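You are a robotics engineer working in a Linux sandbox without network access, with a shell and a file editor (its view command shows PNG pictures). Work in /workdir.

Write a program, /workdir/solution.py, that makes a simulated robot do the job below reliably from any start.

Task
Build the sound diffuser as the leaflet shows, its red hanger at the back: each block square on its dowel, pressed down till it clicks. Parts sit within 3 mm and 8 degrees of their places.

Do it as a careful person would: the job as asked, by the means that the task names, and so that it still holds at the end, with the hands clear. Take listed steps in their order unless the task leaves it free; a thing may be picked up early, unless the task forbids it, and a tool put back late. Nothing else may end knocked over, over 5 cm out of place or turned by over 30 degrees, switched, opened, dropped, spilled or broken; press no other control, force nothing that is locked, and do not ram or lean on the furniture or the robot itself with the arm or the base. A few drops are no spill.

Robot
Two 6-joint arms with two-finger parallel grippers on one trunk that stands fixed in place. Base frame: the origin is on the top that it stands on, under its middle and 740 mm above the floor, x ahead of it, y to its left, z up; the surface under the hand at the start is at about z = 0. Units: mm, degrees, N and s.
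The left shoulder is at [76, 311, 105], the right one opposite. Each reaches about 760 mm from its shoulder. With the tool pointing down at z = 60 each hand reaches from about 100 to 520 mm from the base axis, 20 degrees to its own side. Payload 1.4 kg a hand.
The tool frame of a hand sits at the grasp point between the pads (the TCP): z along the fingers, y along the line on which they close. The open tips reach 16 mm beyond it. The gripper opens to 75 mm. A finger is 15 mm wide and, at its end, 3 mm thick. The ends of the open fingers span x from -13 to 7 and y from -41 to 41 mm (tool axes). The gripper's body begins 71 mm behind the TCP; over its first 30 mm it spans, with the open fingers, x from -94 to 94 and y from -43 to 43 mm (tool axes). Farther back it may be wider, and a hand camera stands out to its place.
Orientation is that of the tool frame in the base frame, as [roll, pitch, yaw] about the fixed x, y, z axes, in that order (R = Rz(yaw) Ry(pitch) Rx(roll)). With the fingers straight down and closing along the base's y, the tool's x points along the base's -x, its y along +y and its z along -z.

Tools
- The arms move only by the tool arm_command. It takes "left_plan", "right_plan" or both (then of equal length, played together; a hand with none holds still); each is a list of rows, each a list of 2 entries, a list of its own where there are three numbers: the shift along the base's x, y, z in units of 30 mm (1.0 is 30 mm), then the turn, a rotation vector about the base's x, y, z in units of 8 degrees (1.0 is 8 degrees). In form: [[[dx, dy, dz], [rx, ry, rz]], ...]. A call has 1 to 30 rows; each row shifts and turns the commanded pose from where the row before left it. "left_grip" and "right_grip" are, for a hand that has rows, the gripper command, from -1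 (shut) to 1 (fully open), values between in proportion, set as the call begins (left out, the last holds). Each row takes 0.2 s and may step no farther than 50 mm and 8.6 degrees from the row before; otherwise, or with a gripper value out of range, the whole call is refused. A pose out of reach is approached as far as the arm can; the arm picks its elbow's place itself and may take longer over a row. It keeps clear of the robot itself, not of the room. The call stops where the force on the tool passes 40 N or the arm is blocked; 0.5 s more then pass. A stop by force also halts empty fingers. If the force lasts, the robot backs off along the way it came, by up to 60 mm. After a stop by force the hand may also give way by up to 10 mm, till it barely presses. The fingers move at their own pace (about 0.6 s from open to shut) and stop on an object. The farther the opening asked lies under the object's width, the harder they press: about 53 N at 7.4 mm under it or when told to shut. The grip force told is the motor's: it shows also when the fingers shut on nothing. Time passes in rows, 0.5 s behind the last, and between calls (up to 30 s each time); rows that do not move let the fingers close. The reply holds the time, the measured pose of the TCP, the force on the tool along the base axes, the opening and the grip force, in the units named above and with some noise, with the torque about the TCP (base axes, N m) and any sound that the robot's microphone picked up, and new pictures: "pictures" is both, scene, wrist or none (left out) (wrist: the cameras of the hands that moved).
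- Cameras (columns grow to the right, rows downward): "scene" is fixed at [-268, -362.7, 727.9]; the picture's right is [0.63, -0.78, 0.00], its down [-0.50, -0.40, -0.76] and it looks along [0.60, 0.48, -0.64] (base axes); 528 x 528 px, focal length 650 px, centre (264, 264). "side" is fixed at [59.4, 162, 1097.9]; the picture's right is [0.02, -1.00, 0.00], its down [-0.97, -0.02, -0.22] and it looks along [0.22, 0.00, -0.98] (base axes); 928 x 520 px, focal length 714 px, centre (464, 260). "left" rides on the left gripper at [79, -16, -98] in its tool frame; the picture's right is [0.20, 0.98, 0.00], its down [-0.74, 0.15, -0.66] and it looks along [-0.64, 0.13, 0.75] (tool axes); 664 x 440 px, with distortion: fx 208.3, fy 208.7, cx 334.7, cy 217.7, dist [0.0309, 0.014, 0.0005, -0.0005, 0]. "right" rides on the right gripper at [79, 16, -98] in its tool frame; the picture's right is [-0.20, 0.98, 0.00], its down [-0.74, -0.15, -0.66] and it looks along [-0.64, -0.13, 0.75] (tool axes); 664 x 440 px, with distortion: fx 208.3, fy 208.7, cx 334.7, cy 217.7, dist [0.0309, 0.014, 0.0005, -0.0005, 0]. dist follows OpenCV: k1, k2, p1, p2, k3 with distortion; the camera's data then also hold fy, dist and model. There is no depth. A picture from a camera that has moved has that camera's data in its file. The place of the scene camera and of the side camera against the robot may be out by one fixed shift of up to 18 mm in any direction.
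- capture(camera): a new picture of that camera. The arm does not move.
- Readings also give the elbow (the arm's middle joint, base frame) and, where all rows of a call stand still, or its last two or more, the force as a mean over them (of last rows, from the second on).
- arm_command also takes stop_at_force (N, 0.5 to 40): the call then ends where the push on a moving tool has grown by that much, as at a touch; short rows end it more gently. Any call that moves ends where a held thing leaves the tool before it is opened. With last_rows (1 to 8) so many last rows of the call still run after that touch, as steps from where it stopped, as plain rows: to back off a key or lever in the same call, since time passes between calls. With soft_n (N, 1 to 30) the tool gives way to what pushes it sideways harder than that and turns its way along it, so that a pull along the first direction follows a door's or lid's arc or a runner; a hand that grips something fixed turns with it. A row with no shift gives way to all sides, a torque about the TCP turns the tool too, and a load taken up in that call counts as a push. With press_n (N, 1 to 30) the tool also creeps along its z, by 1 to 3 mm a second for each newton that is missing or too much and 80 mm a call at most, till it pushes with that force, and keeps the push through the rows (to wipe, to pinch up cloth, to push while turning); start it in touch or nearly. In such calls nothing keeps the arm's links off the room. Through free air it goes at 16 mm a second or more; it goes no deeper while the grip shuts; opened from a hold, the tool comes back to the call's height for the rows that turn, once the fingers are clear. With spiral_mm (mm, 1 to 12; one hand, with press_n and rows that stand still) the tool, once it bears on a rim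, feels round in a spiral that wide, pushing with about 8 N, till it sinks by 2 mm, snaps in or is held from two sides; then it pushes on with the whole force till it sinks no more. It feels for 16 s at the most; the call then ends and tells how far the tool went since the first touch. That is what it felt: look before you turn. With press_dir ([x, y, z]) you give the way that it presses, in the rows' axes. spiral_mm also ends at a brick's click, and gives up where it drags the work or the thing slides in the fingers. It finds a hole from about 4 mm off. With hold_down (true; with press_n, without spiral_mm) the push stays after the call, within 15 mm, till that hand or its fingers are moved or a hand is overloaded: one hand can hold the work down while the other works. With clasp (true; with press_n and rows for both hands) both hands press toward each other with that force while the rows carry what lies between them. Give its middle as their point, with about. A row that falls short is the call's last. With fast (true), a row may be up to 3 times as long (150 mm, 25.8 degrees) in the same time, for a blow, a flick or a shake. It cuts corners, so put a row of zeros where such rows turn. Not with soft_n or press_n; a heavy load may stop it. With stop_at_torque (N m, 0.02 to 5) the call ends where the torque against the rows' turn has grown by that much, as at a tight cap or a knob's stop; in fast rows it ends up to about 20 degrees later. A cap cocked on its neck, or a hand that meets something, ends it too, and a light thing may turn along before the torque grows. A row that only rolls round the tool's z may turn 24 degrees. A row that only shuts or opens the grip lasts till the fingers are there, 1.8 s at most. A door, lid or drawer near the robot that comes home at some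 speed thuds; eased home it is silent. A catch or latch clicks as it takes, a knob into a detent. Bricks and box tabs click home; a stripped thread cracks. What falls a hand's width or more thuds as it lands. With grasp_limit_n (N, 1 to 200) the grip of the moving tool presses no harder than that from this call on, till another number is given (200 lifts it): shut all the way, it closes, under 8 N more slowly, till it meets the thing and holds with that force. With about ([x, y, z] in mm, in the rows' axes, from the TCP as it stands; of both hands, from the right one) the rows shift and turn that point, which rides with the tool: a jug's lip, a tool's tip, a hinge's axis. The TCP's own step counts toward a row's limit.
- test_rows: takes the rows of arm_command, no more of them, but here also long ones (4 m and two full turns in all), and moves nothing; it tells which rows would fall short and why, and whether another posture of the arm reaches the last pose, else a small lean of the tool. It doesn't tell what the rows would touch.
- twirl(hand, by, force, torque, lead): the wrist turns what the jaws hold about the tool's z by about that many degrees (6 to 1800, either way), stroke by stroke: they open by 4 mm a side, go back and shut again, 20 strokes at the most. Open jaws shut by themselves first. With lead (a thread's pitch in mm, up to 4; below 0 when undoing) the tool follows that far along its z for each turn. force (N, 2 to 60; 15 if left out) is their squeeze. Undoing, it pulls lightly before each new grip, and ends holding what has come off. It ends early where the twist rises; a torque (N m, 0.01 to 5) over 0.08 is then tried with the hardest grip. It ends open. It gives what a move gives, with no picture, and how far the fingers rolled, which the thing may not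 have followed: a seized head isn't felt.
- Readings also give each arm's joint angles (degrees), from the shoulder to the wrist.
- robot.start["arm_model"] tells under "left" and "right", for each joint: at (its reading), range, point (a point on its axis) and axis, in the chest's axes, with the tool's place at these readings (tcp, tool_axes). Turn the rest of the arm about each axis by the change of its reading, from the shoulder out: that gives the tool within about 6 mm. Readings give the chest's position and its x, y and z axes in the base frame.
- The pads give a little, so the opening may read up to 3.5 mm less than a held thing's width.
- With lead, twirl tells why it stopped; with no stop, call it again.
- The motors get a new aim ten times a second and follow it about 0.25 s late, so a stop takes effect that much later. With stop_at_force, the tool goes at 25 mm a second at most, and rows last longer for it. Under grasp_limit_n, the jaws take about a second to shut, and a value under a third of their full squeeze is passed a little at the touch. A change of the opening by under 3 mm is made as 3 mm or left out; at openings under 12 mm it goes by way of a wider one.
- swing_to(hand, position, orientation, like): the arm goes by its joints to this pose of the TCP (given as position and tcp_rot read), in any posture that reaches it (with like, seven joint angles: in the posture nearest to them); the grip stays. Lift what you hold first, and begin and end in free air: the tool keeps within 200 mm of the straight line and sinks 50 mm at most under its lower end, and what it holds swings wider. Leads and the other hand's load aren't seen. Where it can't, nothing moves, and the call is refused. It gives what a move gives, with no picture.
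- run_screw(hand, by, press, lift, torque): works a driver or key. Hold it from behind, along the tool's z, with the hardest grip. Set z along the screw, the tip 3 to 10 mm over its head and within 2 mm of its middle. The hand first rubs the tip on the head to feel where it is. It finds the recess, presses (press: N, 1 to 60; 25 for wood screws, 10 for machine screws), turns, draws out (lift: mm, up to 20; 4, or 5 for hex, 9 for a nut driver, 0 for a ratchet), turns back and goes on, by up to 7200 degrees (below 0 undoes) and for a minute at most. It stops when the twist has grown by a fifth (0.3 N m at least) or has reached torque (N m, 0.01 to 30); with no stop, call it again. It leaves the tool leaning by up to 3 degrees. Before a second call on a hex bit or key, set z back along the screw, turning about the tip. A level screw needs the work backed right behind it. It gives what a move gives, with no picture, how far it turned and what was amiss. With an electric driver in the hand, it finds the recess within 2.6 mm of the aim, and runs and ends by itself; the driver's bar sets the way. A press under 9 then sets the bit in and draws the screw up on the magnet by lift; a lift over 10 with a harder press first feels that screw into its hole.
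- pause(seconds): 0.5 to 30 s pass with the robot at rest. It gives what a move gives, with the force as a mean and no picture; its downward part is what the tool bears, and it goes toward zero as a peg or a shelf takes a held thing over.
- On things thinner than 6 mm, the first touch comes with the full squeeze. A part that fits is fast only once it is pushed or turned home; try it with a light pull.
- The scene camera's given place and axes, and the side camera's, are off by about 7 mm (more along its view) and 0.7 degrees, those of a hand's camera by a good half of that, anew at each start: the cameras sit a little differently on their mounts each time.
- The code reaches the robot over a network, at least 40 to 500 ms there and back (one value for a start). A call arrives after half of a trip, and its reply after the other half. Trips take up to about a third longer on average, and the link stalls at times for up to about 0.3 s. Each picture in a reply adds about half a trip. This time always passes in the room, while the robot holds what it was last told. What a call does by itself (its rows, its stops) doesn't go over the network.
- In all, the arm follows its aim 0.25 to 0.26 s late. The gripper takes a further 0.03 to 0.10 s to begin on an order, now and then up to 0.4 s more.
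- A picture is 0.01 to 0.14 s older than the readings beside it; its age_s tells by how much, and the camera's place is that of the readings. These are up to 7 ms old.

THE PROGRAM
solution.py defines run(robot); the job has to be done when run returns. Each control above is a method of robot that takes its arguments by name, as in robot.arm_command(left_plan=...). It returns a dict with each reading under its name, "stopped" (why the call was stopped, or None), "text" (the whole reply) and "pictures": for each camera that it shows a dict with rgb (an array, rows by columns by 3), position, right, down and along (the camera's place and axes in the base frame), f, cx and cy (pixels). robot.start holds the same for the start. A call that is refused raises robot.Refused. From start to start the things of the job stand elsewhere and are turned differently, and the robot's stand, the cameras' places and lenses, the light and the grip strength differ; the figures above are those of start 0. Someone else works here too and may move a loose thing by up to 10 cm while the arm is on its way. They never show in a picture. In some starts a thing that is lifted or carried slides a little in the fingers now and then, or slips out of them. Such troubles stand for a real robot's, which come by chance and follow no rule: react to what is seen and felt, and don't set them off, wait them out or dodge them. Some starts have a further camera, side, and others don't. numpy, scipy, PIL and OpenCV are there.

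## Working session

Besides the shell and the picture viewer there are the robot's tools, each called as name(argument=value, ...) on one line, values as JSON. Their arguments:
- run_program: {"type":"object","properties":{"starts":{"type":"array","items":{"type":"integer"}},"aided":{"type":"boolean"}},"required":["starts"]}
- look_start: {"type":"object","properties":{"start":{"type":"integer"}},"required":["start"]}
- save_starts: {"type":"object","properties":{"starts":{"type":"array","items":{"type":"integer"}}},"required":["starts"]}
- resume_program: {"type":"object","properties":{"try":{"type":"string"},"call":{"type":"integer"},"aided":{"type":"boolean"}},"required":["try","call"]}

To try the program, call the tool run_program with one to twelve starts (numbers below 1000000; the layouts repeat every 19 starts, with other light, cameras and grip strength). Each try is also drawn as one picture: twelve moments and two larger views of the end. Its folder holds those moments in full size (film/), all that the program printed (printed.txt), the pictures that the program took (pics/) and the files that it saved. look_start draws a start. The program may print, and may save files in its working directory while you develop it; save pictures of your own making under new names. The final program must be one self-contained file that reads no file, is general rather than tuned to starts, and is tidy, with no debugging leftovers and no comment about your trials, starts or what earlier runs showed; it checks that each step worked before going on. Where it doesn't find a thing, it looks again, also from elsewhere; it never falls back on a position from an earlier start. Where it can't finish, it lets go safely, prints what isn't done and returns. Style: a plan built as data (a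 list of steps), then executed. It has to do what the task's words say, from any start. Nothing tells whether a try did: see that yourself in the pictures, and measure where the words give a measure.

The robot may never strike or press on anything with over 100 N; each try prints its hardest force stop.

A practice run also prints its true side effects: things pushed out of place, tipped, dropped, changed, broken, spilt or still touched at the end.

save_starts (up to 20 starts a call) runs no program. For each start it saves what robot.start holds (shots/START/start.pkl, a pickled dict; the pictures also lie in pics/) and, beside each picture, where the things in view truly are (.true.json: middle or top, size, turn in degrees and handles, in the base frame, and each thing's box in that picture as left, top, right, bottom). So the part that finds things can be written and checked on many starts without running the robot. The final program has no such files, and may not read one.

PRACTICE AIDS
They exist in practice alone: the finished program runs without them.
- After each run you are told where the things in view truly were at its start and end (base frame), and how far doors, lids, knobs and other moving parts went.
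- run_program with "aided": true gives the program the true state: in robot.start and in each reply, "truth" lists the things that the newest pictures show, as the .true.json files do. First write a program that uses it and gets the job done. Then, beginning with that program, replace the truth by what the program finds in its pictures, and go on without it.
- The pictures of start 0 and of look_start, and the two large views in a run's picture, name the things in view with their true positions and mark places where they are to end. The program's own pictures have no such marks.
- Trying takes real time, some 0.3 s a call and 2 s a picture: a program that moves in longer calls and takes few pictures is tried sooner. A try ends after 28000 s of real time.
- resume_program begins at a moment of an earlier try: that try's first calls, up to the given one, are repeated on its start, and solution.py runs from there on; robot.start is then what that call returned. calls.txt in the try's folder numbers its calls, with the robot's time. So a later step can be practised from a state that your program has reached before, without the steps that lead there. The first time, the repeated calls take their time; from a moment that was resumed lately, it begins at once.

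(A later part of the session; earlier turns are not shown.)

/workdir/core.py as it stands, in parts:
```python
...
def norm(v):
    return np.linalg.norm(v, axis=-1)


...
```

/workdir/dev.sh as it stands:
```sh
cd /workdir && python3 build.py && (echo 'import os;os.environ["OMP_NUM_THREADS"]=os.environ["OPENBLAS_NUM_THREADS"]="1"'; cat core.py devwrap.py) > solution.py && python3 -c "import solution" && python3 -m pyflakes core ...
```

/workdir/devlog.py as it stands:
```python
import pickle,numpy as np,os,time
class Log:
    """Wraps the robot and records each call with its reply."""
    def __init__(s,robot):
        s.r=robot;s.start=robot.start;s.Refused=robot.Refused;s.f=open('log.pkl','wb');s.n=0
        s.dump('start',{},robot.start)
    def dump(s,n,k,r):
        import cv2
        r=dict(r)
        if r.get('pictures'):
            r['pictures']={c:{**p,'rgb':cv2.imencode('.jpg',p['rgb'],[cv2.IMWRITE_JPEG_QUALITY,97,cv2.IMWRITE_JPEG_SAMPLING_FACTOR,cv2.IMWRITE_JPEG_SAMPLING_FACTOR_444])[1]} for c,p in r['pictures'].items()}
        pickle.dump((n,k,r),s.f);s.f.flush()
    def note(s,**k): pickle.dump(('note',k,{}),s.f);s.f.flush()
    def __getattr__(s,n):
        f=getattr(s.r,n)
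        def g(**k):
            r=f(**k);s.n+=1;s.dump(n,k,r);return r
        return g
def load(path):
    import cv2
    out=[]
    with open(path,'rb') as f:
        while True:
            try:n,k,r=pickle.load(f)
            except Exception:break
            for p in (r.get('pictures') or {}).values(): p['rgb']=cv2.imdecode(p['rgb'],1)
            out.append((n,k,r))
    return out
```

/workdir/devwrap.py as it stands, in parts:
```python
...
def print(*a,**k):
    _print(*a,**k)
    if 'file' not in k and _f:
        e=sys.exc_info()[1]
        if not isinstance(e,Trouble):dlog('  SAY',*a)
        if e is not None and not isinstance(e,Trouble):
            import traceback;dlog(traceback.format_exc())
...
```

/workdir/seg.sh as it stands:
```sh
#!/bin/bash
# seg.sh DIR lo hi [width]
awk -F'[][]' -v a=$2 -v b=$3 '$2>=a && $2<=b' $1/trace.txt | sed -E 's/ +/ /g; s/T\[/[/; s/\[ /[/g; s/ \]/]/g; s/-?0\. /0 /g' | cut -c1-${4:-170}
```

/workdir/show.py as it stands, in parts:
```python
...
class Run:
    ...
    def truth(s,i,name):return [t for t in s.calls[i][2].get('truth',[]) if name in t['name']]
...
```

```bash
cd /workdir && export OMP_NUM_THREADS=1 && python3 - <<'E'
from show import *
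R=Run('runs/017_start14')
for j in [469,470,471,472,490,491,492,493,537,538,539,564,565,566,618,619,620,645,646,647,712,713,714,743,744,745]+list(range(760,775)):
    T=[t for t in R.truth(j,'blue') if norm(np.subtract(t['centre'][:2],(334,106)))<20]
    P=R.truth(j,'panel')
    if T:print(j,[int(x) for x in T[0]['centre']],T[0]['yaw'],T[0]['tilt'],'panel',[int(x) for x in P[0]['centre'][:2]],P[0]['yaw'],end=' | ' if j%2 else '\n')
E
echo; ./seg.sh runs/017_start14 745 775 120 | grep -v "cmd thread.*foot\[[-0-9. ]* [3-9][0-9]\.[0-9]*\]"
```

```text
469 [335, 106, 67] -90.0 1 panel [347, 127] -90.0 | 470 [335, 106, 67] -90.0 1 panel [347, 127] -90.0
471 [335, 106, 61] -90.0 1 panel [347, 127] -90.0 | 472 [334, 106, 61] -90.0 1 panel [347, 127] -90.0
490 [335, 105, 66] -90.0 1 panel [348, 127] -90.0
491 [335, 105, 66] -90.0 1 panel [348, 127] -90.0 | 492 [335, 105, 61] -90.0 1 panel [348, 127] -90.0
493 [335, 105, 61] -90.0 1 panel [348, 127] -90.0 | 537 [335, 107, 66] -90.0 0 panel [348, 127] -90.0 | 538 [335, 107, 61] -90.0 1 panel [348, 127] -90.0
539 [334, 107, 61] -90.0 0 panel [348, 127] -90.0 | 564 [335, 105, 66] -90.0 0 panel [348, 127] -90.0
565 [335, 105, 61] -90.0 1 panel [348, 127] -90.0 | 566 [335, 106, 61] -90.0 1 panel [348, 127] -90.0
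618 [335, 106, 66] -91.0 0 panel [348, 127] -90.0
619 [335, 107, 61] -91.0 1 panel [348, 127] -90.0 | 620 [334, 107, 61] -91.0 1 panel [348, 127] -90.0
645 [334, 104, 64] -91.0 0 panel [348, 127] -90.0 | 646 [334, 105, 61] -91.0 1 panel [348, 127] -90.0
647 [334, 105, 61] -91.0 0 panel [348, 127] -90.0 | 712 [335, 106, 67] 180.0 0 panel [348, 127] -90.0
713 [335, 106, 61] 180.0 1 panel [348, 127] -90.0 | 714 [334, 106, 61] 180.0 1 panel [348, 127] -90.0
743 [336, 105, 64] 180.0 1 panel [348, 127] -90.0 | 744 [336, 105, 61] 180.0 1 panel [348, 127] -90.0
745 [335, 105, 61] 180.0 1 panel [348, 127] -90.0 | 760 [333, 105, 94] 179.0 2 panel [348, 127] -90.0
761 [335, 104, 83] 180.0 0 panel [348, 127] -90.0 | 762 [333, 107, 83] 180.0 1 panel [348, 127] -90.0
763 [335, 105, 84] 180.0 0 panel [348, 127] -90.0 | 764 [335, 105, 73] 180.0 2 panel [348, 127] -90.0
765 [335, 104, 66] 180.0 0 panel [348, 127] -90.0 | 766 [333, 106, 66] 180.0 1 panel [348, 127] -90.0
767 [335, 104, 66] 180.0 0 panel [348, 127] -90.0 | 768 [334, 104, 67] 180.0 0 panel [348, 127] -90.0
769 [334, 105, 60] 180.0 1 panel [348, 127] -90.0 | 770 [334, 105, 50] 180.0 0 panel [348, 127] -90.0
771 [334, 105, 50] 180.0 0 panel [348, 127] -90.0 | 772 [334, 105, 50] 180.0 0 panel [348, 127] -90.0
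773 [334, 105, 50] 180.0 0 panel [348, 127] -90.0 | 774 [334, 106, 49] 180.0 0 panel [348, 127] -90.0

[745] cmd sink foot[-0.3 3.2 12.4] lean[-0.3 -0.1] yaw-0.0 F [-2. 0.6 5.9] w 39.3 
[745] !! lower -> False
[746] cmd relax foot[-0.8 3.5 12.6] lean[-0.3 -0.1] yaw-0.0 F [-0.1 -0.2 1.] w 39.3 
[747] cmd lift foot[4. 10.6 85.2] lean[-1.1 -1.5] yaw-0.1 F [-0.1 -0.3 -1.6] w 39.3 
[748] cmd settle foot[2.5 4.9 80.3] lean[-0.4 -0.9] yaw0.4 F [0.9 -1. -0.8] w 39.3 
[749] cmd settle foot[1.6 3.7 81.9] lean[-0.3 -0.7] yaw0.1 F [0.2 -0.2 -2.1] w 39.3 
[750] look left wood:219/0.87[0 0.1 0 0 0 0.] blue:32/0.81[0 0 -0.2 0 0.1 0.] 
[750] lower left blue#9(hand)[7.2 0.1 22.]s6.0 (1 3)
[751] cmd sink foot[1. 4.3 75.4] lean[-0.2 -0.5] yaw-0.1 F [0.8 -1. 0.] w 39.3 
[754] cmd sink foot[1.7 4.1 54.8] lean[-0.4 -0.3] yaw-0.1 F [1.3 -1.4 0.9] w 39.3 
[761] cmd sink foot[1.4 2.5 34.6] lean[0 -0.] yaw-0.1 F [1.4 -0.6 0.1] w 39.3 
[764] cmd thread foot[-0.6 1. 24.1] lean[1.2 1.2] yaw0.1 F [0.8 1.5 -0.5] w 39.3 
[765] cmd sink foot[2.1 2.7 17.7] lean[-0.1 -0.2] yaw0.1 F [1.6 -0.9 0.] w 39.3 
[766] cmd thread foot[-0.3 0 16.7] lean[0.3 0.3] yaw0.0 F [0.9 -1.2 0.1] w 39.3 
[767] cmd thread foot[1.9 2.1 17.3] lean[-0.2 -0.1] yaw0.1 F [2. -0.3 0.4] w 39.3 
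[768] cmd thread foot[0.4 2. 17.5] lean[-0.1 -0.] yaw0.2 F [0.8 -0.9 -0.7] w 39.3 
[769] cmd thread foot[-1.4 0.9 9.8] lean[0.8 0.8] yaw0.3 F [0.7 0.3 -0.5] w 39.3 
[770] cmd sink foot[0.6 0.8 1.3] lean[-0.1 -0.1] yaw0.0 F [0.8 0.2 3.2] w 39.3 
[772] cmd press foot[-0.8 -0.9 -0.5] lean[0.2 0.3] yaw-0.0 F [-0.8 -0.3 11.3] w 39.3 
[774] cmd press foot[-1.8 -3.6 -2.8] lean[0.6 0.9] yaw-0.3 F [-1. 0.8 18.5] w 39.3 snap 
[775] cmd relax foot[-0.6 0.6 -0.2] lean[0.3 -0.] yaw0.0 F [-0.6 1.1 -0.9] w 39.3 
```

```bash
cd /workdir && export OMP_NUM_THREADS=1 && python3 - <<'E'
from show import *
R=Run(glob.glob('runs/010_*')[0])
for i,c in enumerate(R.calls):
    if 'spiral_mm' in c[1]:print(i,{k:(len(v) if 'plan' in k else v) for k,v in c[1].items()},c[2]['stopped'],[l for l in c[2]['text'].split('\n') if ':' not in l[:25] or 'heard' in l or 'spiral' in l or 'press' in l])
E
cat > exp_spiral.py <<'E'
import numpy as np
def run(robot):
    S=[[0,0,0],[0,0,0]]
    def show(r):
        print(r['clock'],r['left_position'],r['left_tcp_rot'],r['left_wrist_force'],r.get('heard'),r['stopped'],[l for l in r['text'].split('\n') if ':' not in l[:25]])
        print('   ',[(t['name'][:5],t['centre'],t['yaw'],t['tilt']) for t in r.get('truth',[]) if 'panel' in t['name'] or ('blue' in t['name'] and abs(t['centre'][1]-106)<20)])
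    show(robot.start)
    show(robot.arm_command(left_plan=[S]*2,press_n=9,press_dir=[0,0,-1],spiral_mm=3))
    show(robot.arm_command(left_plan=[S]*3))
    show(robot.arm_command(left_plan=[S]*3,left_grip=0.5))
E
cp exp_spiral.py solution.py; sed -n '471,474p' runs/017_start14/calls.txt | cut -c1-150
```

```text
55 {'left_plan': 3, 'press_n': 25, 'press_dir': [0, 0, -1], 'spiral_mm': 5} stopped in row 3 (left hand): it sank and bears again, or is held from two sides; the commanded pose is now the measured one ["left joints allow a turn about the tool's z of: [150.0, -90.0]", 'the left tool went since the first touch: [0.7, -1.6, -1.6]', 'heard: snap', 'stopped in row 3 (left hand): it sank and bears again, or is held from two sides; the commanded pose is now the measured one']
471 957.7 s arm_command
472 959.6 s arm_command
473 961.0 s arm_command
474 963.3 s arm_command
```

resume_program(try="017_start14", call=472, aided=true)

```text
start 14: the program ran to its end; ended at 968 s after 3 calls; force stops 0; side effects: none; picture: runs/018_start14/film.png
truly, at the start (base frame, mm): diffuser panel middle [304.0, 106.0, 14.0], turned 173.0 degrees; brown diffuser block middle [396.0, 572.0, 22.0], turned 172.0 degrees; brown diffuser block middle [382.0, -66.0, 51.0], turned -81.0 degrees; brown diffuser block middle [378.0, 439.0, 26.0], turned -88.0 degrees; brown diffuser block middle [387.0, -140.0, 51.0], turned -90.0 degrees; brown diffuser block middle [380.0, 341.0, 54.0], turned -93.0 degrees; blue diffuser block middle [391.0, -214.0, 41.0], turned -81.0 degrees; blue diffuser block middle [296.0, 576.0, 20.0], turned 175.0 degrees; blue diffuser block middle [308.0, -71.0, 41.0], turned -82.0 degrees; blue diffuser block middle [301.0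, 420.0, 26.0], turned 1.0 degrees; orange diffuser block middle [313.0, -144.0, 31.0], turned -87.0 degrees; orange diffuser block middle [315.0, 341.0, 31.0], turned -93.0 degrees; orange diffuser block middle [274.0, -305.0, 20.0], turned -172.0 degrees; orange diffuser block middle [197.0, 580.0, 20.0], turned -158.0 degrees; cream diffuser block middle [234.0, -75.0, 21.0], turned -87.0 degrees; cream diffuser block middle [241.0, 415.0, 21.0], turned -90.0 degrees
truly, at the end (base frame, mm): diffuser panel middle [348.0, 127.0, 14.0], turned -90.0 degrees; brown diffuser block middle [396.0, 572.0, 22.0], turned 172.0 degrees; brown diffuser block middle [382.0, -66.0, 51.0], turned -81.0 degrees; brown diffuser block middle [378.0, 439.0, 26.0], turned -81.0 degrees; brown diffuser block middle [387.0, -140.0, 51.0], turned -90.0 degrees; brown diffuser block middle [389.0, 341.0, 51.0], turned -93.0 degrees; blue diffuser block middle [375.0, 64.0, 49.0], turned -90.0 degrees; blue diffuser block middle [296.0, 576.0, 20.0], turned 175.0 degrees; blue diffuser block middle [334.0, 106.0, 50.0], turned -92.0 degrees; blue diffuser block middle [304.0, 420.0, 26.0], turned 5.0 degrees; orange diffuser block middle [291.0, 106.0, 39.0], turned 0.0 degrees; orange diffuser block middle [375.0, 106.0, 39.0], turned -90.0 degrees; orange diffuser block middle [291.0, 22.0, 39.0], turned -90.0 degrees; orange diffuser block middle [334.0, 232.0, 39.0], turned -180.0 degrees; cream diffuser block middle [376.0, 190.0, 29.0], turned -90.0 degrees; cream diffuser block middle [292.0, 190.0, 29.0], turned -90.0 degrees
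959.6 [328.4, 105.0, 82.9] [-178.3, 29.3, 178.9] [-0.8, -0.5, 3.0] None None ["left joints allow a turn about the tool's z of: [160.0, -80.0]"]
    [('diffu', [347.0, 127.0, 14.0], -90.0, 0), ('blue ', [334.0, 106.0, 61.0], -90.0, 1)]
965.2 [328.8, 104.9, 72.4] [-179.0, 29.8, 177.8] [-1.6, 0.2, 3.6] None stopped in row 2 (left hand): it sank and bears again, or is held from two sides; the commanded pose is now the measured one ["left joints allow a turn about the tool's z of: [160.0, -80.0]", 'the left tool went since the first touch: [0.0, -0.6, -10.3]', 'stopped in row 2 (left hand): it sank and bears again, or is held from two sides; the commanded pose is now the measured one']
    [('diffu', [348.0, 127.0, 14.0], -90.0, 0), ('blue ', [334.0, 106.0, 50.0], -91.0, 0)]
966.6 [328.8, 105.0, 72.5] [-179.0, 29.8, 177.8] [-1.4, 0.6, 2.3] None None ["left joints allow a turn about the tool's z of: [160.0, -80.0]"]
    [('diffu', [348.0, 127.0, 14.0], -90.0, 0), ('blue ', [334.0, 106.0, 50.0], -91.0, 0)]
968.3 [328.8, 105.1, 72.5] [-179.0, 29.8, 177.8] [1.1, 0.2, -0.5] None None ["left joints allow a turn about the tool's z of: [160.0, -80.0]"]
    [('diffu', [348.0, 127.0, 14.0], -90.0, 0), ('blue ', [334.0, 106.0, 50.0], -92.0, 0)]
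```

```bash
cd /workdir && cat > solution.py <<'E'
import numpy as np
def run(robot):
    S=[[0,0,0],[0,0,0]]
    def show(r):
        print(r['clock'],r['left_position'],r['left_tcp_rot'],r['left_wrist_force'],r.get('heard'),r['stopped'],[l for l in r['text'].split('\n') if 'went since' in l])
        print('   ',[(t['name'][:5],t['centre'],t['yaw'],t['tilt']) for t in r.get('truth',[]) if 'panel' in t['name'] or ('blue' in t['name'] and abs(t['centre'][1]-106)<20)])
    show(robot.arm_command(left_plan=[[[0,0,.5],[0,0,0]]]*5+[S]*2))
    show(robot.arm_command(left_plan=[[[.5,0,0],[0,0,0]]]+[S]*2))
    show(robot.arm_command(left_plan=[S]*2,press_n=9,press_dir=[0,0,-1],spiral_mm=3))
    show(robot.arm_command(left_plan=[S]*3))
    show(robot.arm_command(left_plan=[[[0,0,.5],[0,0,0]]]*2+[S]*3))
E
```

```text
(no output)
```

resume_program(try="017_start14", call=472, aided=true)

```text
start 14: the program ran to its end; ended at 986 s after 5 calls; force stops 0; side effects: df block7 is still touched; picture: runs/019_start14/film.png
truly, at the start (base frame, mm): diffuser panel middle [304.0, 106.0, 14.0], turned 173.0 degrees; brown diffuser block middle [396.0, 572.0, 22.0], turned 172.0 degrees; brown diffuser block middle [382.0, -66.0, 51.0], turned -81.0 degrees; brown diffuser block middle [378.0, 439.0, 26.0], turned -88.0 degrees; brown diffuser block middle [387.0, -140.0, 51.0], turned -90.0 degrees; brown diffuser block middle [380.0, 341.0, 54.0], turned -93.0 degrees; blue diffuser block middle [391.0, -214.0, 41.0], turned -81.0 degrees; blue diffuser block middle [296.0, 576.0, 20.0], turned 175.0 degrees; blue diffuser block middle [308.0, -71.0, 41.0], turned -82.0 degrees; blue diffuser block middle [301.0, 420.0, 26.0], turned 1.0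 degrees; orange diffuser block middle [313.0, -144.0, 31.0], turned -87.0 degrees; orange diffuser block middle [315.0, 341.0, 31.0], turned -93.0 degrees; orange diffuser block middle [274.0, -305.0, 20.0], turned -172.0 degrees; orange diffuser block middle [197.0, 580.0, 20.0], turned -158.0 degrees; cream diffuser block middle [234.0, -75.0, 21.0], turned -87.0 degrees; cream diffuser block middle [241.0, 415.0, 21.0], turned -90.0 degrees
truly, at the end (base frame, mm): diffuser panel middle [348.0, 127.0, 14.0], turned -90.0 degrees; brown diffuser block middle [396.0, 572.0, 22.0], turned 172.0 degrees; brown diffuser block middle [382.0, -66.0, 51.0], turned -81.0 degrees; brown diffuser block middle [378.0, 439.0, 26.0], turned -81.0 degrees; brown diffuser block middle [387.0, -140.0, 51.0], turned -90.0 degrees; brown diffuser block middle [389.0, 341.0, 51.0], turned -93.0 degrees; blue diffuser block middle [375.0, 64.0, 49.0], turned -90.0 degrees; blue diffuser block middle [296.0, 576.0, 20.0], turned 175.0 degrees; blue diffuser block middle [334.0, 111.0, 106.0], turned -91.0 degrees; blue diffuser block middle [304.0, 420.0, 26.0], turned 5.0 degrees; orange diffuser block middle [291.0, 106.0, 39.0], turned 0.0 degrees; orange diffuser block middle [375.0, 106.0, 39.0], turned -90.0 degrees; orange diffuser block middle [291.0, 22.0, 39.0], turned -90.0 degrees; orange diffuser block middle [334.0, 232.0, 39.0], turned -180.0 degrees; cream diffuser block middle [376.0, 190.0, 29.0], turned -90.0 degrees; cream diffuser block middle [292.0, 190.0, 29.0], turned -90.0 degrees
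961.8 [331.3, 105.2, 142.5] [-179.0, 29.0, 178.5] [-0.2, -0.2, -1.5] None None []
    [('diffu', [348.0, 127.0, 14.0], -90.0, 0), ('blue ', [336.0, 106.0, 120.0], -90.0, 1)]
963.3 [343.0, 106.7, 153.6] [-178.4, 30.5, 178.8] [-1.6, 0.3, -2.0] None None []
    [('diffu', [348.0, 127.0, 14.0], -90.0, 0), ('blue ', [347.0, 106.0, 131.0], -91.0, 1)]
983.1 [341.7, 105.3, 120.0] [-177.3, 34.3, 179.8] [-1.7, 0.0, 9.6] None None ['the left tool went since the first touch: [-0.4, 0.0, -0.5]']
    [('diffu', [348.0, 127.0, 14.0], -90.0, 0), ('blue ', [349.0, 105.0, 99.0], -90.0, 5)]
984.5 [341.7, 105.2, 120.1] [-177.3, 34.3, 179.7] [-1.9, -0.6, 9.2] None None []
    [('diffu', [348.0, 127.0, 14.0], -90.0, 0), ('blue ', [349.0, 105.0, 99.0], -90.0, 5)]
986.3 [328.5, 110.4, 127.6] [-178.8, 30.7, 178.1] [-0.8, 1.9, -1.5] None None []
    [('diffu', [348.0, 127.0, 14.0], -90.0, 0), ('blue ', [334.0, 111.0, 106.0], -91.0, 1)]
```

```bash
cd /workdir && python3 - <<'E'
s=open('solution.py').read()
s=s.replace("""    show(robot.arm_command(left_plan=[S]*3))
""","""    show(robot.arm_command(left_plan=[[[0,0,-.4],[0,0,0]]],stop_at_force=1))
    show(robot.arm_command(left_plan=[S]*3))
""")
open('solution.py','w').write(s)
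E
```

```text
(no output)
```

resume_program(try="017_start14", call=472)

```text
start 14: the program ran to its end; ended at 988 s after 6 calls; force stops 0; side effects: df block7 is still touched; picture: runs/020_start14/film.png
truly, at the start (base frame, mm): diffuser panel middle [304.0, 106.0, 14.0], turned 173.0 degrees; brown diffuser block middle [396.0, 572.0, 22.0], turned 172.0 degrees; brown diffuser block middle [382.0, -66.0, 51.0], turned -81.0 degrees; brown diffuser block middle [378.0, 439.0, 26.0], turned -88.0 degrees; brown diffuser block middle [387.0, -140.0, 51.0], turned -90.0 degrees; brown diffuser block middle [380.0, 341.0, 54.0], turned -93.0 degrees; blue diffuser block middle [391.0, -214.0, 41.0], turned -81.0 degrees; blue diffuser block middle [296.0, 576.0, 20.0], turned 175.0 degrees; blue diffuser block middle [308.0, -71.0, 41.0], turned -82.0 degrees; blue diffuser block middle [301.0, 420.0, 26.0], turned 1.0 degrees; orange diffuser block middle [313.0, -144.0, 31.0], turned -87.0 degrees; orange diffuser block middle [315.0, 341.0, 31.0], turned -93.0 degrees; orange diffuser block middle [274.0, -305.0, 20.0], turned -172.0 degrees; orange diffuser block middle [197.0, 580.0, 20.0], turned -158.0 degrees; cream diffuser block middle [234.0, -75.0, 21.0], turned -87.0 degrees; cream diffuser block middle [241.0, 415.0, 21.0], turned -90.0 degrees
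truly, at the end (base frame, mm): diffuser panel middle [348.0, 127.0, 14.0], turned -90.0 degrees; brown diffuser block middle [396.0, 572.0, 22.0], turned 172.0 degrees; brown diffuser block middle [382.0, -66.0, 51.0], turned -81.0 degrees; brown diffuser block middle [378.0, 439.0, 26.0], turned -81.0 degrees; brown diffuser block middle [387.0, -140.0, 51.0], turned -90.0 degrees; brown diffuser block middle [389.0, 341.0, 51.0], turned -93.0 degrees; blue diffuser block middle [375.0, 64.0, 49.0], turned -90.0 degrees; blue diffuser block middle [296.0, 576.0, 20.0], turned 175.0 degrees; blue diffuser block middle [347.0, 108.0, 124.0], turned -90.0 degrees; blue diffuser block middle [304.0, 420.0, 26.0], turned 5.0 degrees; orange diffuser block middle [291.0, 106.0, 39.0], turned 0.0 degrees; orange diffuser block middle [375.0, 106.0, 39.0], turned -90.0 degrees; orange diffuser block middle [291.0, 22.0, 39.0], turned -90.0 degrees; orange diffuser block middle [334.0, 232.0, 39.0], turned -180.0 degrees; cream diffuser block middle [376.0, 190.0, 29.0], turned -90.0 degrees; cream diffuser block middle [292.0, 190.0, 29.0], turned -90.0 degrees
961.8 [331.3, 105.2, 142.5] [-179.0, 29.0, 178.5] [-0.2, -0.2, -1.5] None None []
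    []
963.3 [343.0, 106.7, 153.6] [-178.4, 30.5, 178.8] [-1.6, 0.3, -2.0] None None []
    []
983.1 [342.1, 105.7, 120.3] [-177.2, 34.0, 179.6] [-1.2, 0.1, 8.9] None None ['the left tool went since the first touch: [-0.2, 0.1, -0.4]']
    []
984.4 [342.4, 105.9, 121.0] [-176.9, 34.6, 179.8] [-0.9, -0.4, 0.6] None stopped in row 1 (left hand): the force on the tool changed by as much as was asked; the commanded pose now lies on the row's line, as far along as the tool got []
    []
985.8 [342.4, 105.8, 121.0] [-176.9, 34.6, 179.8] [0.1, 0.9, -1.4] None None []
    []
987.6 [340.9, 107.5, 145.3] [-177.6, 33.9, 179.4] [-1.1, 1.2, -0.9] None None []
    []
```

```bash
cd /workdir && bash dev.sh && wc -l src/*.py core.py solution.py && cat src/5_arm.py
```

```text
(no output)
```

```bash
cd /workdir && cat src/8_builder.py
```

```text
# -------------------------------------------------------------------------------------- the job

SURVEY = {  # where each hand's camera looks first, and with what yaw
    "left": (((350, 570), 40), ((280, 470), 0), ((400, 450), 0), ((380, 440), -60), ((370, 380), 70),
             ((290, 260), 10), ((300, 170), -60), ((300, 110), -10)),
    "right": (((370, -320), -30), ((290, -200), 0), ((400, -160), 0), ((380, -180), -65), ((380, -100), 70),
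              ((290, -50), 0), ((300, 60), 60), ((290, 100), 15)),
}
PUSHES = (11, 17, 23, 29, 34, 39, 44)  # N, tried in turn until a block clicks
FOOT_SEEN_OFF = np.array([-1.2, 0.0])  # the hand's camera sees a held block's foot this far off, in the tool's axes
FEELERS = ((0, 0), (0, 0), (2, 0), (0, 0), (-2, 0), (0, 2), (0, 0), (0, -2), (3, 0), (0, 0), (-3, 0))  # after each miss


def foot(block):
    """The mouth of a held block's hole, in the tool's frame."""
    return apply(block.pose, -Z * HEIGHT[block.colour] / 2)


def squared(pose, axis):
    """The pose turned the least that lays one of its own axes along this one."""
    own = pose[:3, abs(axis @ pose[:3, :3]).argmax()]
    own = own * np.sign(own @ axis)
    return rigid(pose[:3, 3], turn(np.degrees(np.cross(own, axis))) @ pose[:3, :3])


class Builder:
    def __init__(self, robot):
        self.robot, self.world = robot, World()
        self.room = Room(self.world)
        self.arms = {hand: Arm(robot, self.world, hand) for hand in HANDS}
        self.strokes = 0  # how often the panel has been taken hold of
        self.attempt = None  # the hand and the tool pose that the present move is for

    # Moving

    def check(self, arm, done):
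        if self.dropped(arm):
            raise Trouble(f"a block has slipped out of the {arm.hand} hand")
        if not done:
            raise Trouble(f"the {arm.hand} arm was stopped: {arm.stop}")

    def dropped(self, arm):
        return self.world.held(arm.hand) and arm.width < WIDTH - 8

    def shape(self, hand, width=0):
        block, balls = self.world.held(hand), hand_balls(hand, max(width, self.arms[hand].width))
        return np.vstack([balls, block_balls(block.colour, block.pose)]) if block else balls

    def travel(self, arm, goal, width=None):
        """Takes an arm to these joint angles by a clear way; if it is stopped, it goes back the way it came."""
        margin = 33 if self.world.held(arm.hand) else 25
        stops = route(self.room, arm.hand, arm.joints, goal, self.shape(arm.hand, width or 0), margin)
        way, arm.parked = densify(np.vstack([arm.joints, stops])), False
        done = arm.follow(stops, width=width)
        if not done and not self.dropped(arm):
            stop = arm.stop
            arm.follow(way[norm(way - arm.joints).argmin()::-1], 20)
            arm.stop = stop
        self.check(arm, done)

    def hover(self, arm, tool, height, width=None):
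        self.attempt = arm.hand, tool
        self.travel(arm, lifted(self.world.base(arm.hand), arm.solve(tool), tool[2, 3] + height), width)

    def rise(self, arm, height):
        self.check(arm, arm.lift(height))

    def park(self, arm):
        if not arm.parked:
            side = SIDE[arm.hand]
            self.travel(arm, arm.solve(tool_pose((250, 475 * side, 175), 35 * side, 10)))
            arm.parked = True

    def use(self, hand):
        """This hand's arm, with the other out of its way."""
        for other in self.arms.values():
            if other.hand != hand:
                self.park(other)
        return self.arms[hand]

    def opening(self, hand, tool, block):
        """As wide an opening as the things around a block allow."""
        widths = (64.0, 58.0, RELEASE)
        clear = [self.room.clearance(hand, tool[None], hand_balls(hand, width), block)[0] for width in widths]
        return next(width for width, c in zip(widths, clear) if c >= min(8, clear[-1] - 0.5))

    # Looking

    def look(self, arm, subject=None, sought=()):
        """Takes a picture and learns from it; things that have gone from their places count as lost."""
        world, view = self.world, arm.look()
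        world.loosen(world.panel, [0.3, 0.3, 0, 0, 0, 0.1])
        for thing in world.observe(view, sought):
            if thing is world.panel:
                if thing is subject or world.agreement(view, thing)[1] < 0.2:
                    world.lose(thing, thing.pose[:3, 3])
            elif not thing.hand and (thing is subject or thing.alarms < 2) and world.colour_seen(view, thing) < 0.4:
                thing.alarms += 1
                world.lose(thing, thing.pose[:3, 3])
        for block in world.seated().values() if world.panel.pose is not None else ():
            block.checked = block.checked or world.colour_seen(view, block) > 0.4
        self.room.learn(view)
        return view

    def look_closely(self, arm, subject=None, sought=()):
        """A look on which the next move relies."""
        view = self.look(arm, subject, sought)
        if self.world.lost():
            raise Trouble("something isn't where it was")
        return view

    def look_at(self, target, yaws, worth=None, heights=np.arange(150, 221, 10), hands=HANDS):
        """Looks at a point from the best clear place that a hand reaches; None if there is none."""
        options = []
        for hand in hands:
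            tools, cost = viewpoints(hand, target, yaws, heights)
            if len(tools):
                cost = cost + 25 * (self.arms[hand].parked + self.room.setbacks(hand, tools))
                cost -= worth(tools @ self.world.mount(hand)) if worth else 0
                order = np.argsort(cost)[:400]
                clear = self.room.clearance(hand, tools[order], self.shape(hand), walls=10) > 28
                options += [(cost[i], hand, tools[i]) for i in order[clear][:1]]
        if not options:
            return None
        _, hand, tool = min(options, key=lambda option: option[0])
        self.hover(self.use(hand), tool, 0)
        return self.look(self.arms[hand])

    def find(self, views):
        """Finds what is missing in these views."""
        world = self.world
        if world.panel.pose is None and not world.find_panel(views):
            return
        if detect_blocks(self.room, views):
            for view in sorted(views, key=lambda v: norm(v.pose[:2, 3] - world.panel.pose[:2, 3])):
                world.absorb(view, [world.panel] + [b for b in world.loose() if world.distance(view, b) < 450])
            for view, block in itertools.product(views, world.loose()):
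                world.read_hole(view, block)
            for block, slot in itertools.product(world.loose(), SLOTS):
                if world.on_dowel(block, slot):
                    block.slot, block.pose, block.home = slot, None, False

    def search(self, targets, yaws, batch):
        """Looks at targets from several sides until nothing is missing."""
        views = []
        for i, (yaw, target) in enumerate(itertools.product(yaws, targets), 1):
            views += filter(None, [self.look_at(np.r_[target[:2], 10], yaw + np.array((-15, 0, 15)))])
            if views and i % batch == 0:
                self.find(views[-8:])
                if self.world.panel.pose is not None and not self.world.missing():
                    return

    def search_all(self):
        self.search([(x, y) for y in range(640, -400, -170) for x in (220, 400)], (25, -35), 7)

    def regain(self):
        """Finds again what has been lost, first near where it was."""
        for thing in self.world.lost():
            if thing.pose is None:
                self.search([thing.last], (0, -70, 70, -35, 35, -105, 105, 15, -15), 3)
        if self.world.lost():
            self.search_all()
        if self.world.panel.pose is None:
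            raise Trouble("the panel is nowhere to be seen")
        for thing in [self.world.panel] + self.world.blocks:
            thing.last = None

    def peek(self, block):
        """Looks at the ends of a lying block to learn where its hole is."""
        for yaws in (np.arange(-120, 121, 30), np.arange(-105, 106, 30)):
            if block.pose is None or block.sure >= 2 or block.pose[2, 2] > 0.7:
                return
            boxes = self.room.obstacles(block)
            faces = end_faces(block.pose, block.colour)
            self.look_at(block.pose[:3, 3], yaws,
                         lambda eyes: 30 * np.max([hole_size(eyes[:, :3, 3], face, boxes) for face in faces], 0),
                         np.arange(60, 181, 30))

    # Handling a block

    def pick(self, block, hand, tool):
        """Picks a block up; False if a closer look has changed the plan."""
        world, arm = self.world, self.use(hand)
        hold = inv(block.pose) @ tool
        self.hover(arm, tool, 50, self.opening(hand, tool, block))
        world.loosen(block, [1, 1, 0, 0, 0, 1])
        count, share = world.agreement(self.look_closely(arm, block, [block]), block)
        if count >= 10 and share < (0.45 if block.colour == "cream" else 0.65) and block.alarms < 2:
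            block.alarms += 1
            world.lose(block, block.pose[:3, 3])
            raise Trouble(f"the {block.colour} block doesn't rest as it seemed to")
        change, tool = gap(tool, block.pose @ hold), block.pose @ hold
        if (norm(change) > 12 or leeway(world, hand, tool) < 1.5
                or self.room.clearance(hand, tool[None], hand_balls(hand, RELEASE), block)[0] < 0):
            return False
        self.check(arm, arm.settle(raised(tool, 30), PAD, 1) and arm.glide(tool, 12, free=False))
        if arm.pose[2, 3] - tool[2, 3] > 7:
            world.lose(block, block.pose[:3, 3])
            raise Trouble("the fingers met something on their way down")
        self.check(arm, arm.settle(tool, PAD, 1))
        arm.grip(0)
        if abs(arm.width - WIDTH + 1) > 3:
            arm.grip(max(arm.width + 10, RELEASE))
            world.lose(block, block.pose[:3, 3])
            raise Trouble(f"the fingers didn't close on the {block.colour} block")
        held, tilted = squared(inv(arm.pose) @ block.pose, Y), abs(block.pose[2, :3]).max() < 0.99
        held[1, 3], block.origin = 0, block.pose
        world.reset(block, held, [0.8, 0.3, 0.8, 0.3, 0.4, 0.3])
        block.hand, block.askew, block.alarms = hand, tilted, 0
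        self.rise(arm, 30)
        return True

    def tool_for(self, block, place, lift, push=0):
        """The best pose of the tool that has the block, as it is held, at this place."""
        cost, tools = hold_costs(self.room, block.hand, block, place[None], inv(block.pose)[None], lift, push)
        if np.isinf(cost[0, 0]):
            raise Trouble("the block's place is out of reach as it is held")
        return tools[0, 0]

    def release(self, arm, block):
        arm.relax()
        arm.grip(self.opening(arm.hand, arm.pose, block))
        block.hand = None

    def put_down(self, block, place):
        """Sets a block on the table; False if a closer look has changed the plan."""
        world, arm = self.world, self.use(block.hand)
        self.hover(arm, self.tool_for(block, place, 30), 40)
        before = block.pose
        self.look_closely(arm)
        if norm(gap(before, block.pose)) > 12:
            return False
        tool = min(place @ QUARTERS @ inv(block.pose), key=lambda T: norm(gap(T, arm.pose)))
        rough = 7 * block.askew
        self.check(arm, arm.settle(raised(tool, 14 + rough), PAD, 1) and arm.glide(raised(tool, -4 - rough), 6, free=False))
        if arm.pose[2, 3] - tool[2, 3] > 14:
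            raise Trouble("something is in the way on the table")
        pose = squared(arm.pose @ block.pose, Z)
        pose[2, 3] = place[2, 3]
        self.release(arm, block)
        world.reset(block, pose, [2.5 + rough, 2.5 + rough, 0.4, 0.3, 0.3, 3])
        self.rise(arm, 45)
        return True

    def over_seat(self, block, slot, height):
        """The tool's pose with the block, as it is held, this far over its seat."""
        tools = raised(self.world.panel.pose @ self.world.seat(slot) @ QUARTERS @ inv(block.pose), height)
        return min(tools, key=lambda T: norm(gap(T, self.arms[block.hand].pose)))

    def off_seat(self, block, slot):
        """Where the held block's foot is from its seat, in the panel's axes."""
        pose = inv(self.world.panel.pose) @ self.arms[block.hand].pose
        return apply(pose, foot(block)) - slot_place(slot) - Z * FLOOR

    def still_fits(self, block, slot, entry):
        """Whether the block can go to its seat from here."""
        arm, tools = self.arms[block.hand], np.array([self.over_seat(block, slot, h) for h in (0, entry + 12)])
        return (not block.askew and norm(gap(tools[1], arm.pose)) < 40 and leeway(self.world, arm.hand, tools).min() > 1
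                and self.room.clearance(arm.hand, tools[:1], hand_balls(arm.hand, RELEASE))[0] > 0)

    def insert(self, block, slot):
        """Sets a block on its dowel and pushes it home; False if that has to be tried anew."""
        world, arm = self.world, self.use(block.hand)
        entry = entry_height(world, slot)
        self.hover(arm, self.tool_for(block, world.panel.pose @ world.seat(slot), entry + 20, USUAL_PUSH), entry + 28)
        self.look_closely(arm, world.panel)
        while self.still_fits(block, slot, entry):
            self.check(arm, arm.settle(self.over_seat(block, slot, entry + 10), foot(block), 1))
            self.look_closely(arm, world.panel)
            if not self.still_fits(block, slot, entry):
                break
            if self.lower(arm, block, slot):
                self.push(arm, foot(block), PUSHES[:5])
                if not arm.clicked:
                    self.check(arm, True)
                self.release(arm, block)
                block.slot, block.pose, block.home = slot, None, arm.clicked
                world.loosen(world.panel, [1, 1, 0, 0, 0, 0.4])
                self.rise(arm, 45)
                return True
            block.misses += 1
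            block.askew = block.misses % 3 == 0
            arm.relax()
            self.rise(arm, max(entry + 12 - self.off_seat(block, slot)[2], 5))
        self.rise(arm, 20)
        return False

    def lower(self, arm, block, slot):
        """Lowers the block past its neighbours onto the dowel; False if it comes to rest on an edge."""
        def sink(place):
            done = arm.glide(rigid(panel[:3, :3] @ place) @ self.over_seat(block, slot, 0), 7, free=False)
            if not arm.clicked:
                self.check(arm, done)
            off = self.off_seat(block, slot) - place
            return arm.clicked or (norm(off[:2]) < 6 and off[2] < 6)

        panel, arm.clicked = self.world.panel.pose, False
        hand_axes = squared(inv(panel) @ arm.pose, Z)[:3, :2]
        aside = hand_axes @ (FOOT_SEEN_OFF + FEELERS[block.misses % len(FEELERS)]) * (1, 1, 0)
        for gate in gates(self.world, slot) + aside:
            if not sink(gate + 4.5 * Z):
                return False
            if self.off_seat(block, slot)[2] > gate[2] - 3:
                self.check(arm, arm.thread(foot(block), apply(panel, slot_place(slot) + Z * FLOOR + gate)))
            if self.off_seat(block, slot)[2] > gate[2] - 3 and not sink(gate - 9 * Z):
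                return False
        return sink(-2 * Z)

    def push(self, arm, point, forces):
        """Pushes down ever harder, until there is a click or nothing bears against the push."""
        level = apply(arm.pose, point)[2]
        for force in forces:
            if arm.clicked or not arm.press(force, point) or apply(arm.pose, point)[2] < level - 12:
                break

    def press_home(self, block):
        """Presses a block that sits on its dowel with the shut fingertips, until it clicks."""
        world, tip = self.world, np.array([3.0, 0, 16])
        holds = tool_pose(Z * HEIGHT[block.colour] / 2, 0, np.array([10, 20, 30])) @ rigid(-tip)

        def best(hand):
            cost, tools = hold_costs(self.room, hand, None, (world.panel.pose @ world.seat(block.slot))[None],
                                     raised(holds, 6), 30, PUSHES[-2])
            return cost.min(), hand, raised(tools[0, cost.argmin()], -6)

        cost, hand, tool = min(map(best, HANDS), key=lambda option: option[0])
        if np.isinf(cost):
            raise Trouble("a block that hasn't clicked is out of reach")
        arm, on_panel = self.use(hand), inv(world.panel.pose) @ tool
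        self.hover(arm, tool, 45, 0)
        self.look_closely(arm, world.panel)
        tool, arm.clicked = world.panel.pose @ on_panel, False
        self.check(arm, arm.settle(raised(tool, 18), tip) and arm.glide(raised(tool, -3), 6, free=False))
        seated = abs(arm.pose[2, 3] - tool[2, 3]) < 7
        if seated:
            self.push(arm, tip, PUSHES)
            seated = arm.clicked or arm.pose[2, 3] > tool[2, 3] - 9
        arm.relax()
        block.home = seated
        if not seated:
            world.lose(block, tool[:3, 3])
            raise Trouble(f"the {block.colour} block isn't on its dowel")
        if not arm.clicked:
            print(f"The {block.colour} block at {block.slot} took the full push without a click.")
        self.rise(arm, 40)

    def recover(self):
        """After trouble: notes what has left the fingers and lifts the hands clear."""
        self.room.failures += filter(None, [self.attempt])
        self.attempt = None
        for arm in self.arms.values():
            if not arm.parked:
                arm.relax()
                block = self.world.held(arm.hand)
                if self.dropped(arm):
                    self.world.lose(block, (arm.pose @ block.pose)[:3, 3])
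                if self.room.clearance(arm.hand, arm.pose[None], self.shape(arm.hand), walls=999)[0] < 25:
                    arm.lift(70)

    # The steps of the plan; each tells whether it is done

    def survey(self):
        world, views = self.world, {hand: [] for hand in HANDS}
        for arm in self.arms.values():
            arm.glide(tool_pose(arm.pose[:3, 3] + 45 * Z, 0, 8), width=OPEN)
        for hand, arm in self.arms.items():
            for target, yaw in SURVEY[hand]:
                tools, cost = viewpoints(hand, np.r_[target, 0], [yaw])
                arm.follow([arm.solve(tools[cost.argmin()])])
                views[hand].append(arm.look())
            world.learn_mount(views[hand])
            if world.panel.pose is not None or world.find_panel(views[hand]):
                world.calibrate(views[hand])
                for view in views[hand]:
                    world.place_view(view)
                    self.room.learn(view)
            self.park(arm)
        views = views["left"] + views["right"]
        for view in views:
            world.place_view(view)
        self.find(views)
        if world.panel.pose is None or world.missing():
            self.search_all()
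        return world.panel.pose is not None

    def turn_panel(self):
        world, panel = self.world, self.world.panel
        left = gap(panel.pose, panel_path(self.room)[-1])
        if norm(left[3:]) < 3 and (norm(left[:3]) < 20 or self.strokes >= 3):
            return True
        hand, tools = panel_stroke(self.room)
        arm = self.use(hand)
        self.hover(arm, tools[0], 50, 66)
        self.look_closely(arm, panel)
        same, closer = panel_stroke(self.room)
        if same != hand or norm(gap(tools[0], closer[0])) > 25:
            return False
        self.check(arm, arm.settle(raised(closer[0], 22), PAD, 1) and arm.settle(closer[0], PAD))
        arm.grip(0)
        self.strokes += 1
        hold, gripped = inv(arm.pose) @ panel.pose, abs(arm.width - PITCH - 2 * DOWEL_RADIUS) < 3
        if gripped:
            try:
                self.check(arm, arm.glide(raised(closer[0], 12), 6, free=False)
                           and arm.follow(arm.solve(raised(closer, 12)), 14, free=False) and arm.glide(closer[-1], 5, free=False))
            finally:
                moved = arm.pose @ hold
                world.reset(panel, rigid(moved[:3, 3] * (1, 1, 0) + Z * panel.pose[2, 3], spin(2, heading(moved))),
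                            [4, 4, 0.2, 0.05, 0.05, 5])
                arm.grip(66)
        else:
            arm.grip(66)
        self.rise(arm, 110)
        self.look_closely(arm, panel, [panel])
        return False

    def set_blocks(self, colour):
        world = self.world
        blocks = [b for b in world.blocks if b.colour == colour]
        for block in world.blocks:
            if block.hand:
                block.askew |= block.colour != colour
                self.bring(Journey(self.room, block, self.arms[block.hand].pose[:3, 3]))
                return False
        for block in blocks:
            if block.slot is not None and not block.home:
                self.press_home(block)
        if all(block.slot is not None for block in blocks):
            return True
        wanted = sorted((b for b in world.loose() if b.colour == colour), key=lambda b: b.pose[1, 3])
        in_the_way = [b for b in world.loose() if b.colour != colour and any(norm((b.pose - w.pose)[:3, 3]) < 100 for w in wanted)]
        for block in wanted + in_the_way:
            self.peek(block)
            if world.lost():
                return False
            journey = Journey(self.room, block, block.pose[:3, 3])
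            cost, hand, tool = journey.pick()
            if np.isfinite(cost):
                if self.pick(block, hand, tool) and block in wanted:
                    self.bring(journey)
                return False
        if any(block.colour == colour for block in world.missing()):
            self.search_all()
        raise Trouble(f"no {colour} block can be picked up")

    def bring(self, journey):
        slot, place = journey.destination()
        if slot is None:
            self.put_down(journey.block, place)
        else:
            self.insert(journey.block, slot)

    def inspect(self):
        world = self.world
        for yaw in (-30, 30):
            self.look_at(world.panel.pose[:3, 3] + 40 * Z, [yaw - 15, yaw, yaw + 15], heights=np.arange(170, 251, 10))
            if world.lost():
                return False
        unseen = [slot for slot, block in world.seated().items() if not block.checked]
        if unseen:
            raise Trouble(f"no picture shows the blocks at {unseen} in place")
        if abs(wrap(heading(world.panel.pose) - HEADING)) > 8:
            raise Trouble("the panel has been turned")
        return True

    def finish(self):
        """Sets down what the hands still hold and takes them clear."""
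        for thing in self.world.lost():
            thing.last = None
        for arm in self.arms.values():
            block = self.world.held(arm.hand)
            if block and self.world.panel.pose is None:
                self.put_down(block, block.origin)
            elif block:
                block.askew = True
                self.bring(Journey(self.room, block, arm.pose[:3, 3]))
            if block:
                return False
        for arm in self.arms.values():
            self.park(arm)
        return True

    def carry_out(self, step, *args, patience=48):
        """Works at a step until it is done; False if troubles keep it from getting on."""
        progress, effort, troubled, told = len(self.world.seated()), 0, False, None
        while effort < patience:
            try:
                if troubled:
                    troubled = False
                    self.recover()
                if self.world.lost() and step is not Builder.finish:
                    self.regain()
                if step(self, *args):
                    return True
                effort += 1
            except (Trouble, self.robot.Refused, ValueError, TypeError, np.linalg.LinAlgError) as trouble:
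                if str(trouble) != told:
                    print(f"Trying again: {trouble}.")
                effort, troubled, told = effort + 4, True, str(trouble)
            if len(self.world.seated()) > progress:
                progress, effort, told = len(self.world.seated()), 0, None
        return False


PLAN = (
    ("finding the panel and the blocks", Builder.survey),
    ("turning the hanger to the back", Builder.turn_panel),
    *((f"setting the {colour} blocks", Builder.set_blocks, colour) for colour in ("cream", "orange", "blue", "brown")),
    ("looking the work over", Builder.inspect),
)


def run(robot):
    builder = Builder(robot)
    for number, (_, step, *args) in enumerate(PLAN):
        if not builder.carry_out(step, *args):
            print("Not done:", "; ".join(name for name, *_ in PLAN[number:]))
            break
    else:
        print("The diffuser is built.")
    builder.carry_out(Builder.finish)
```

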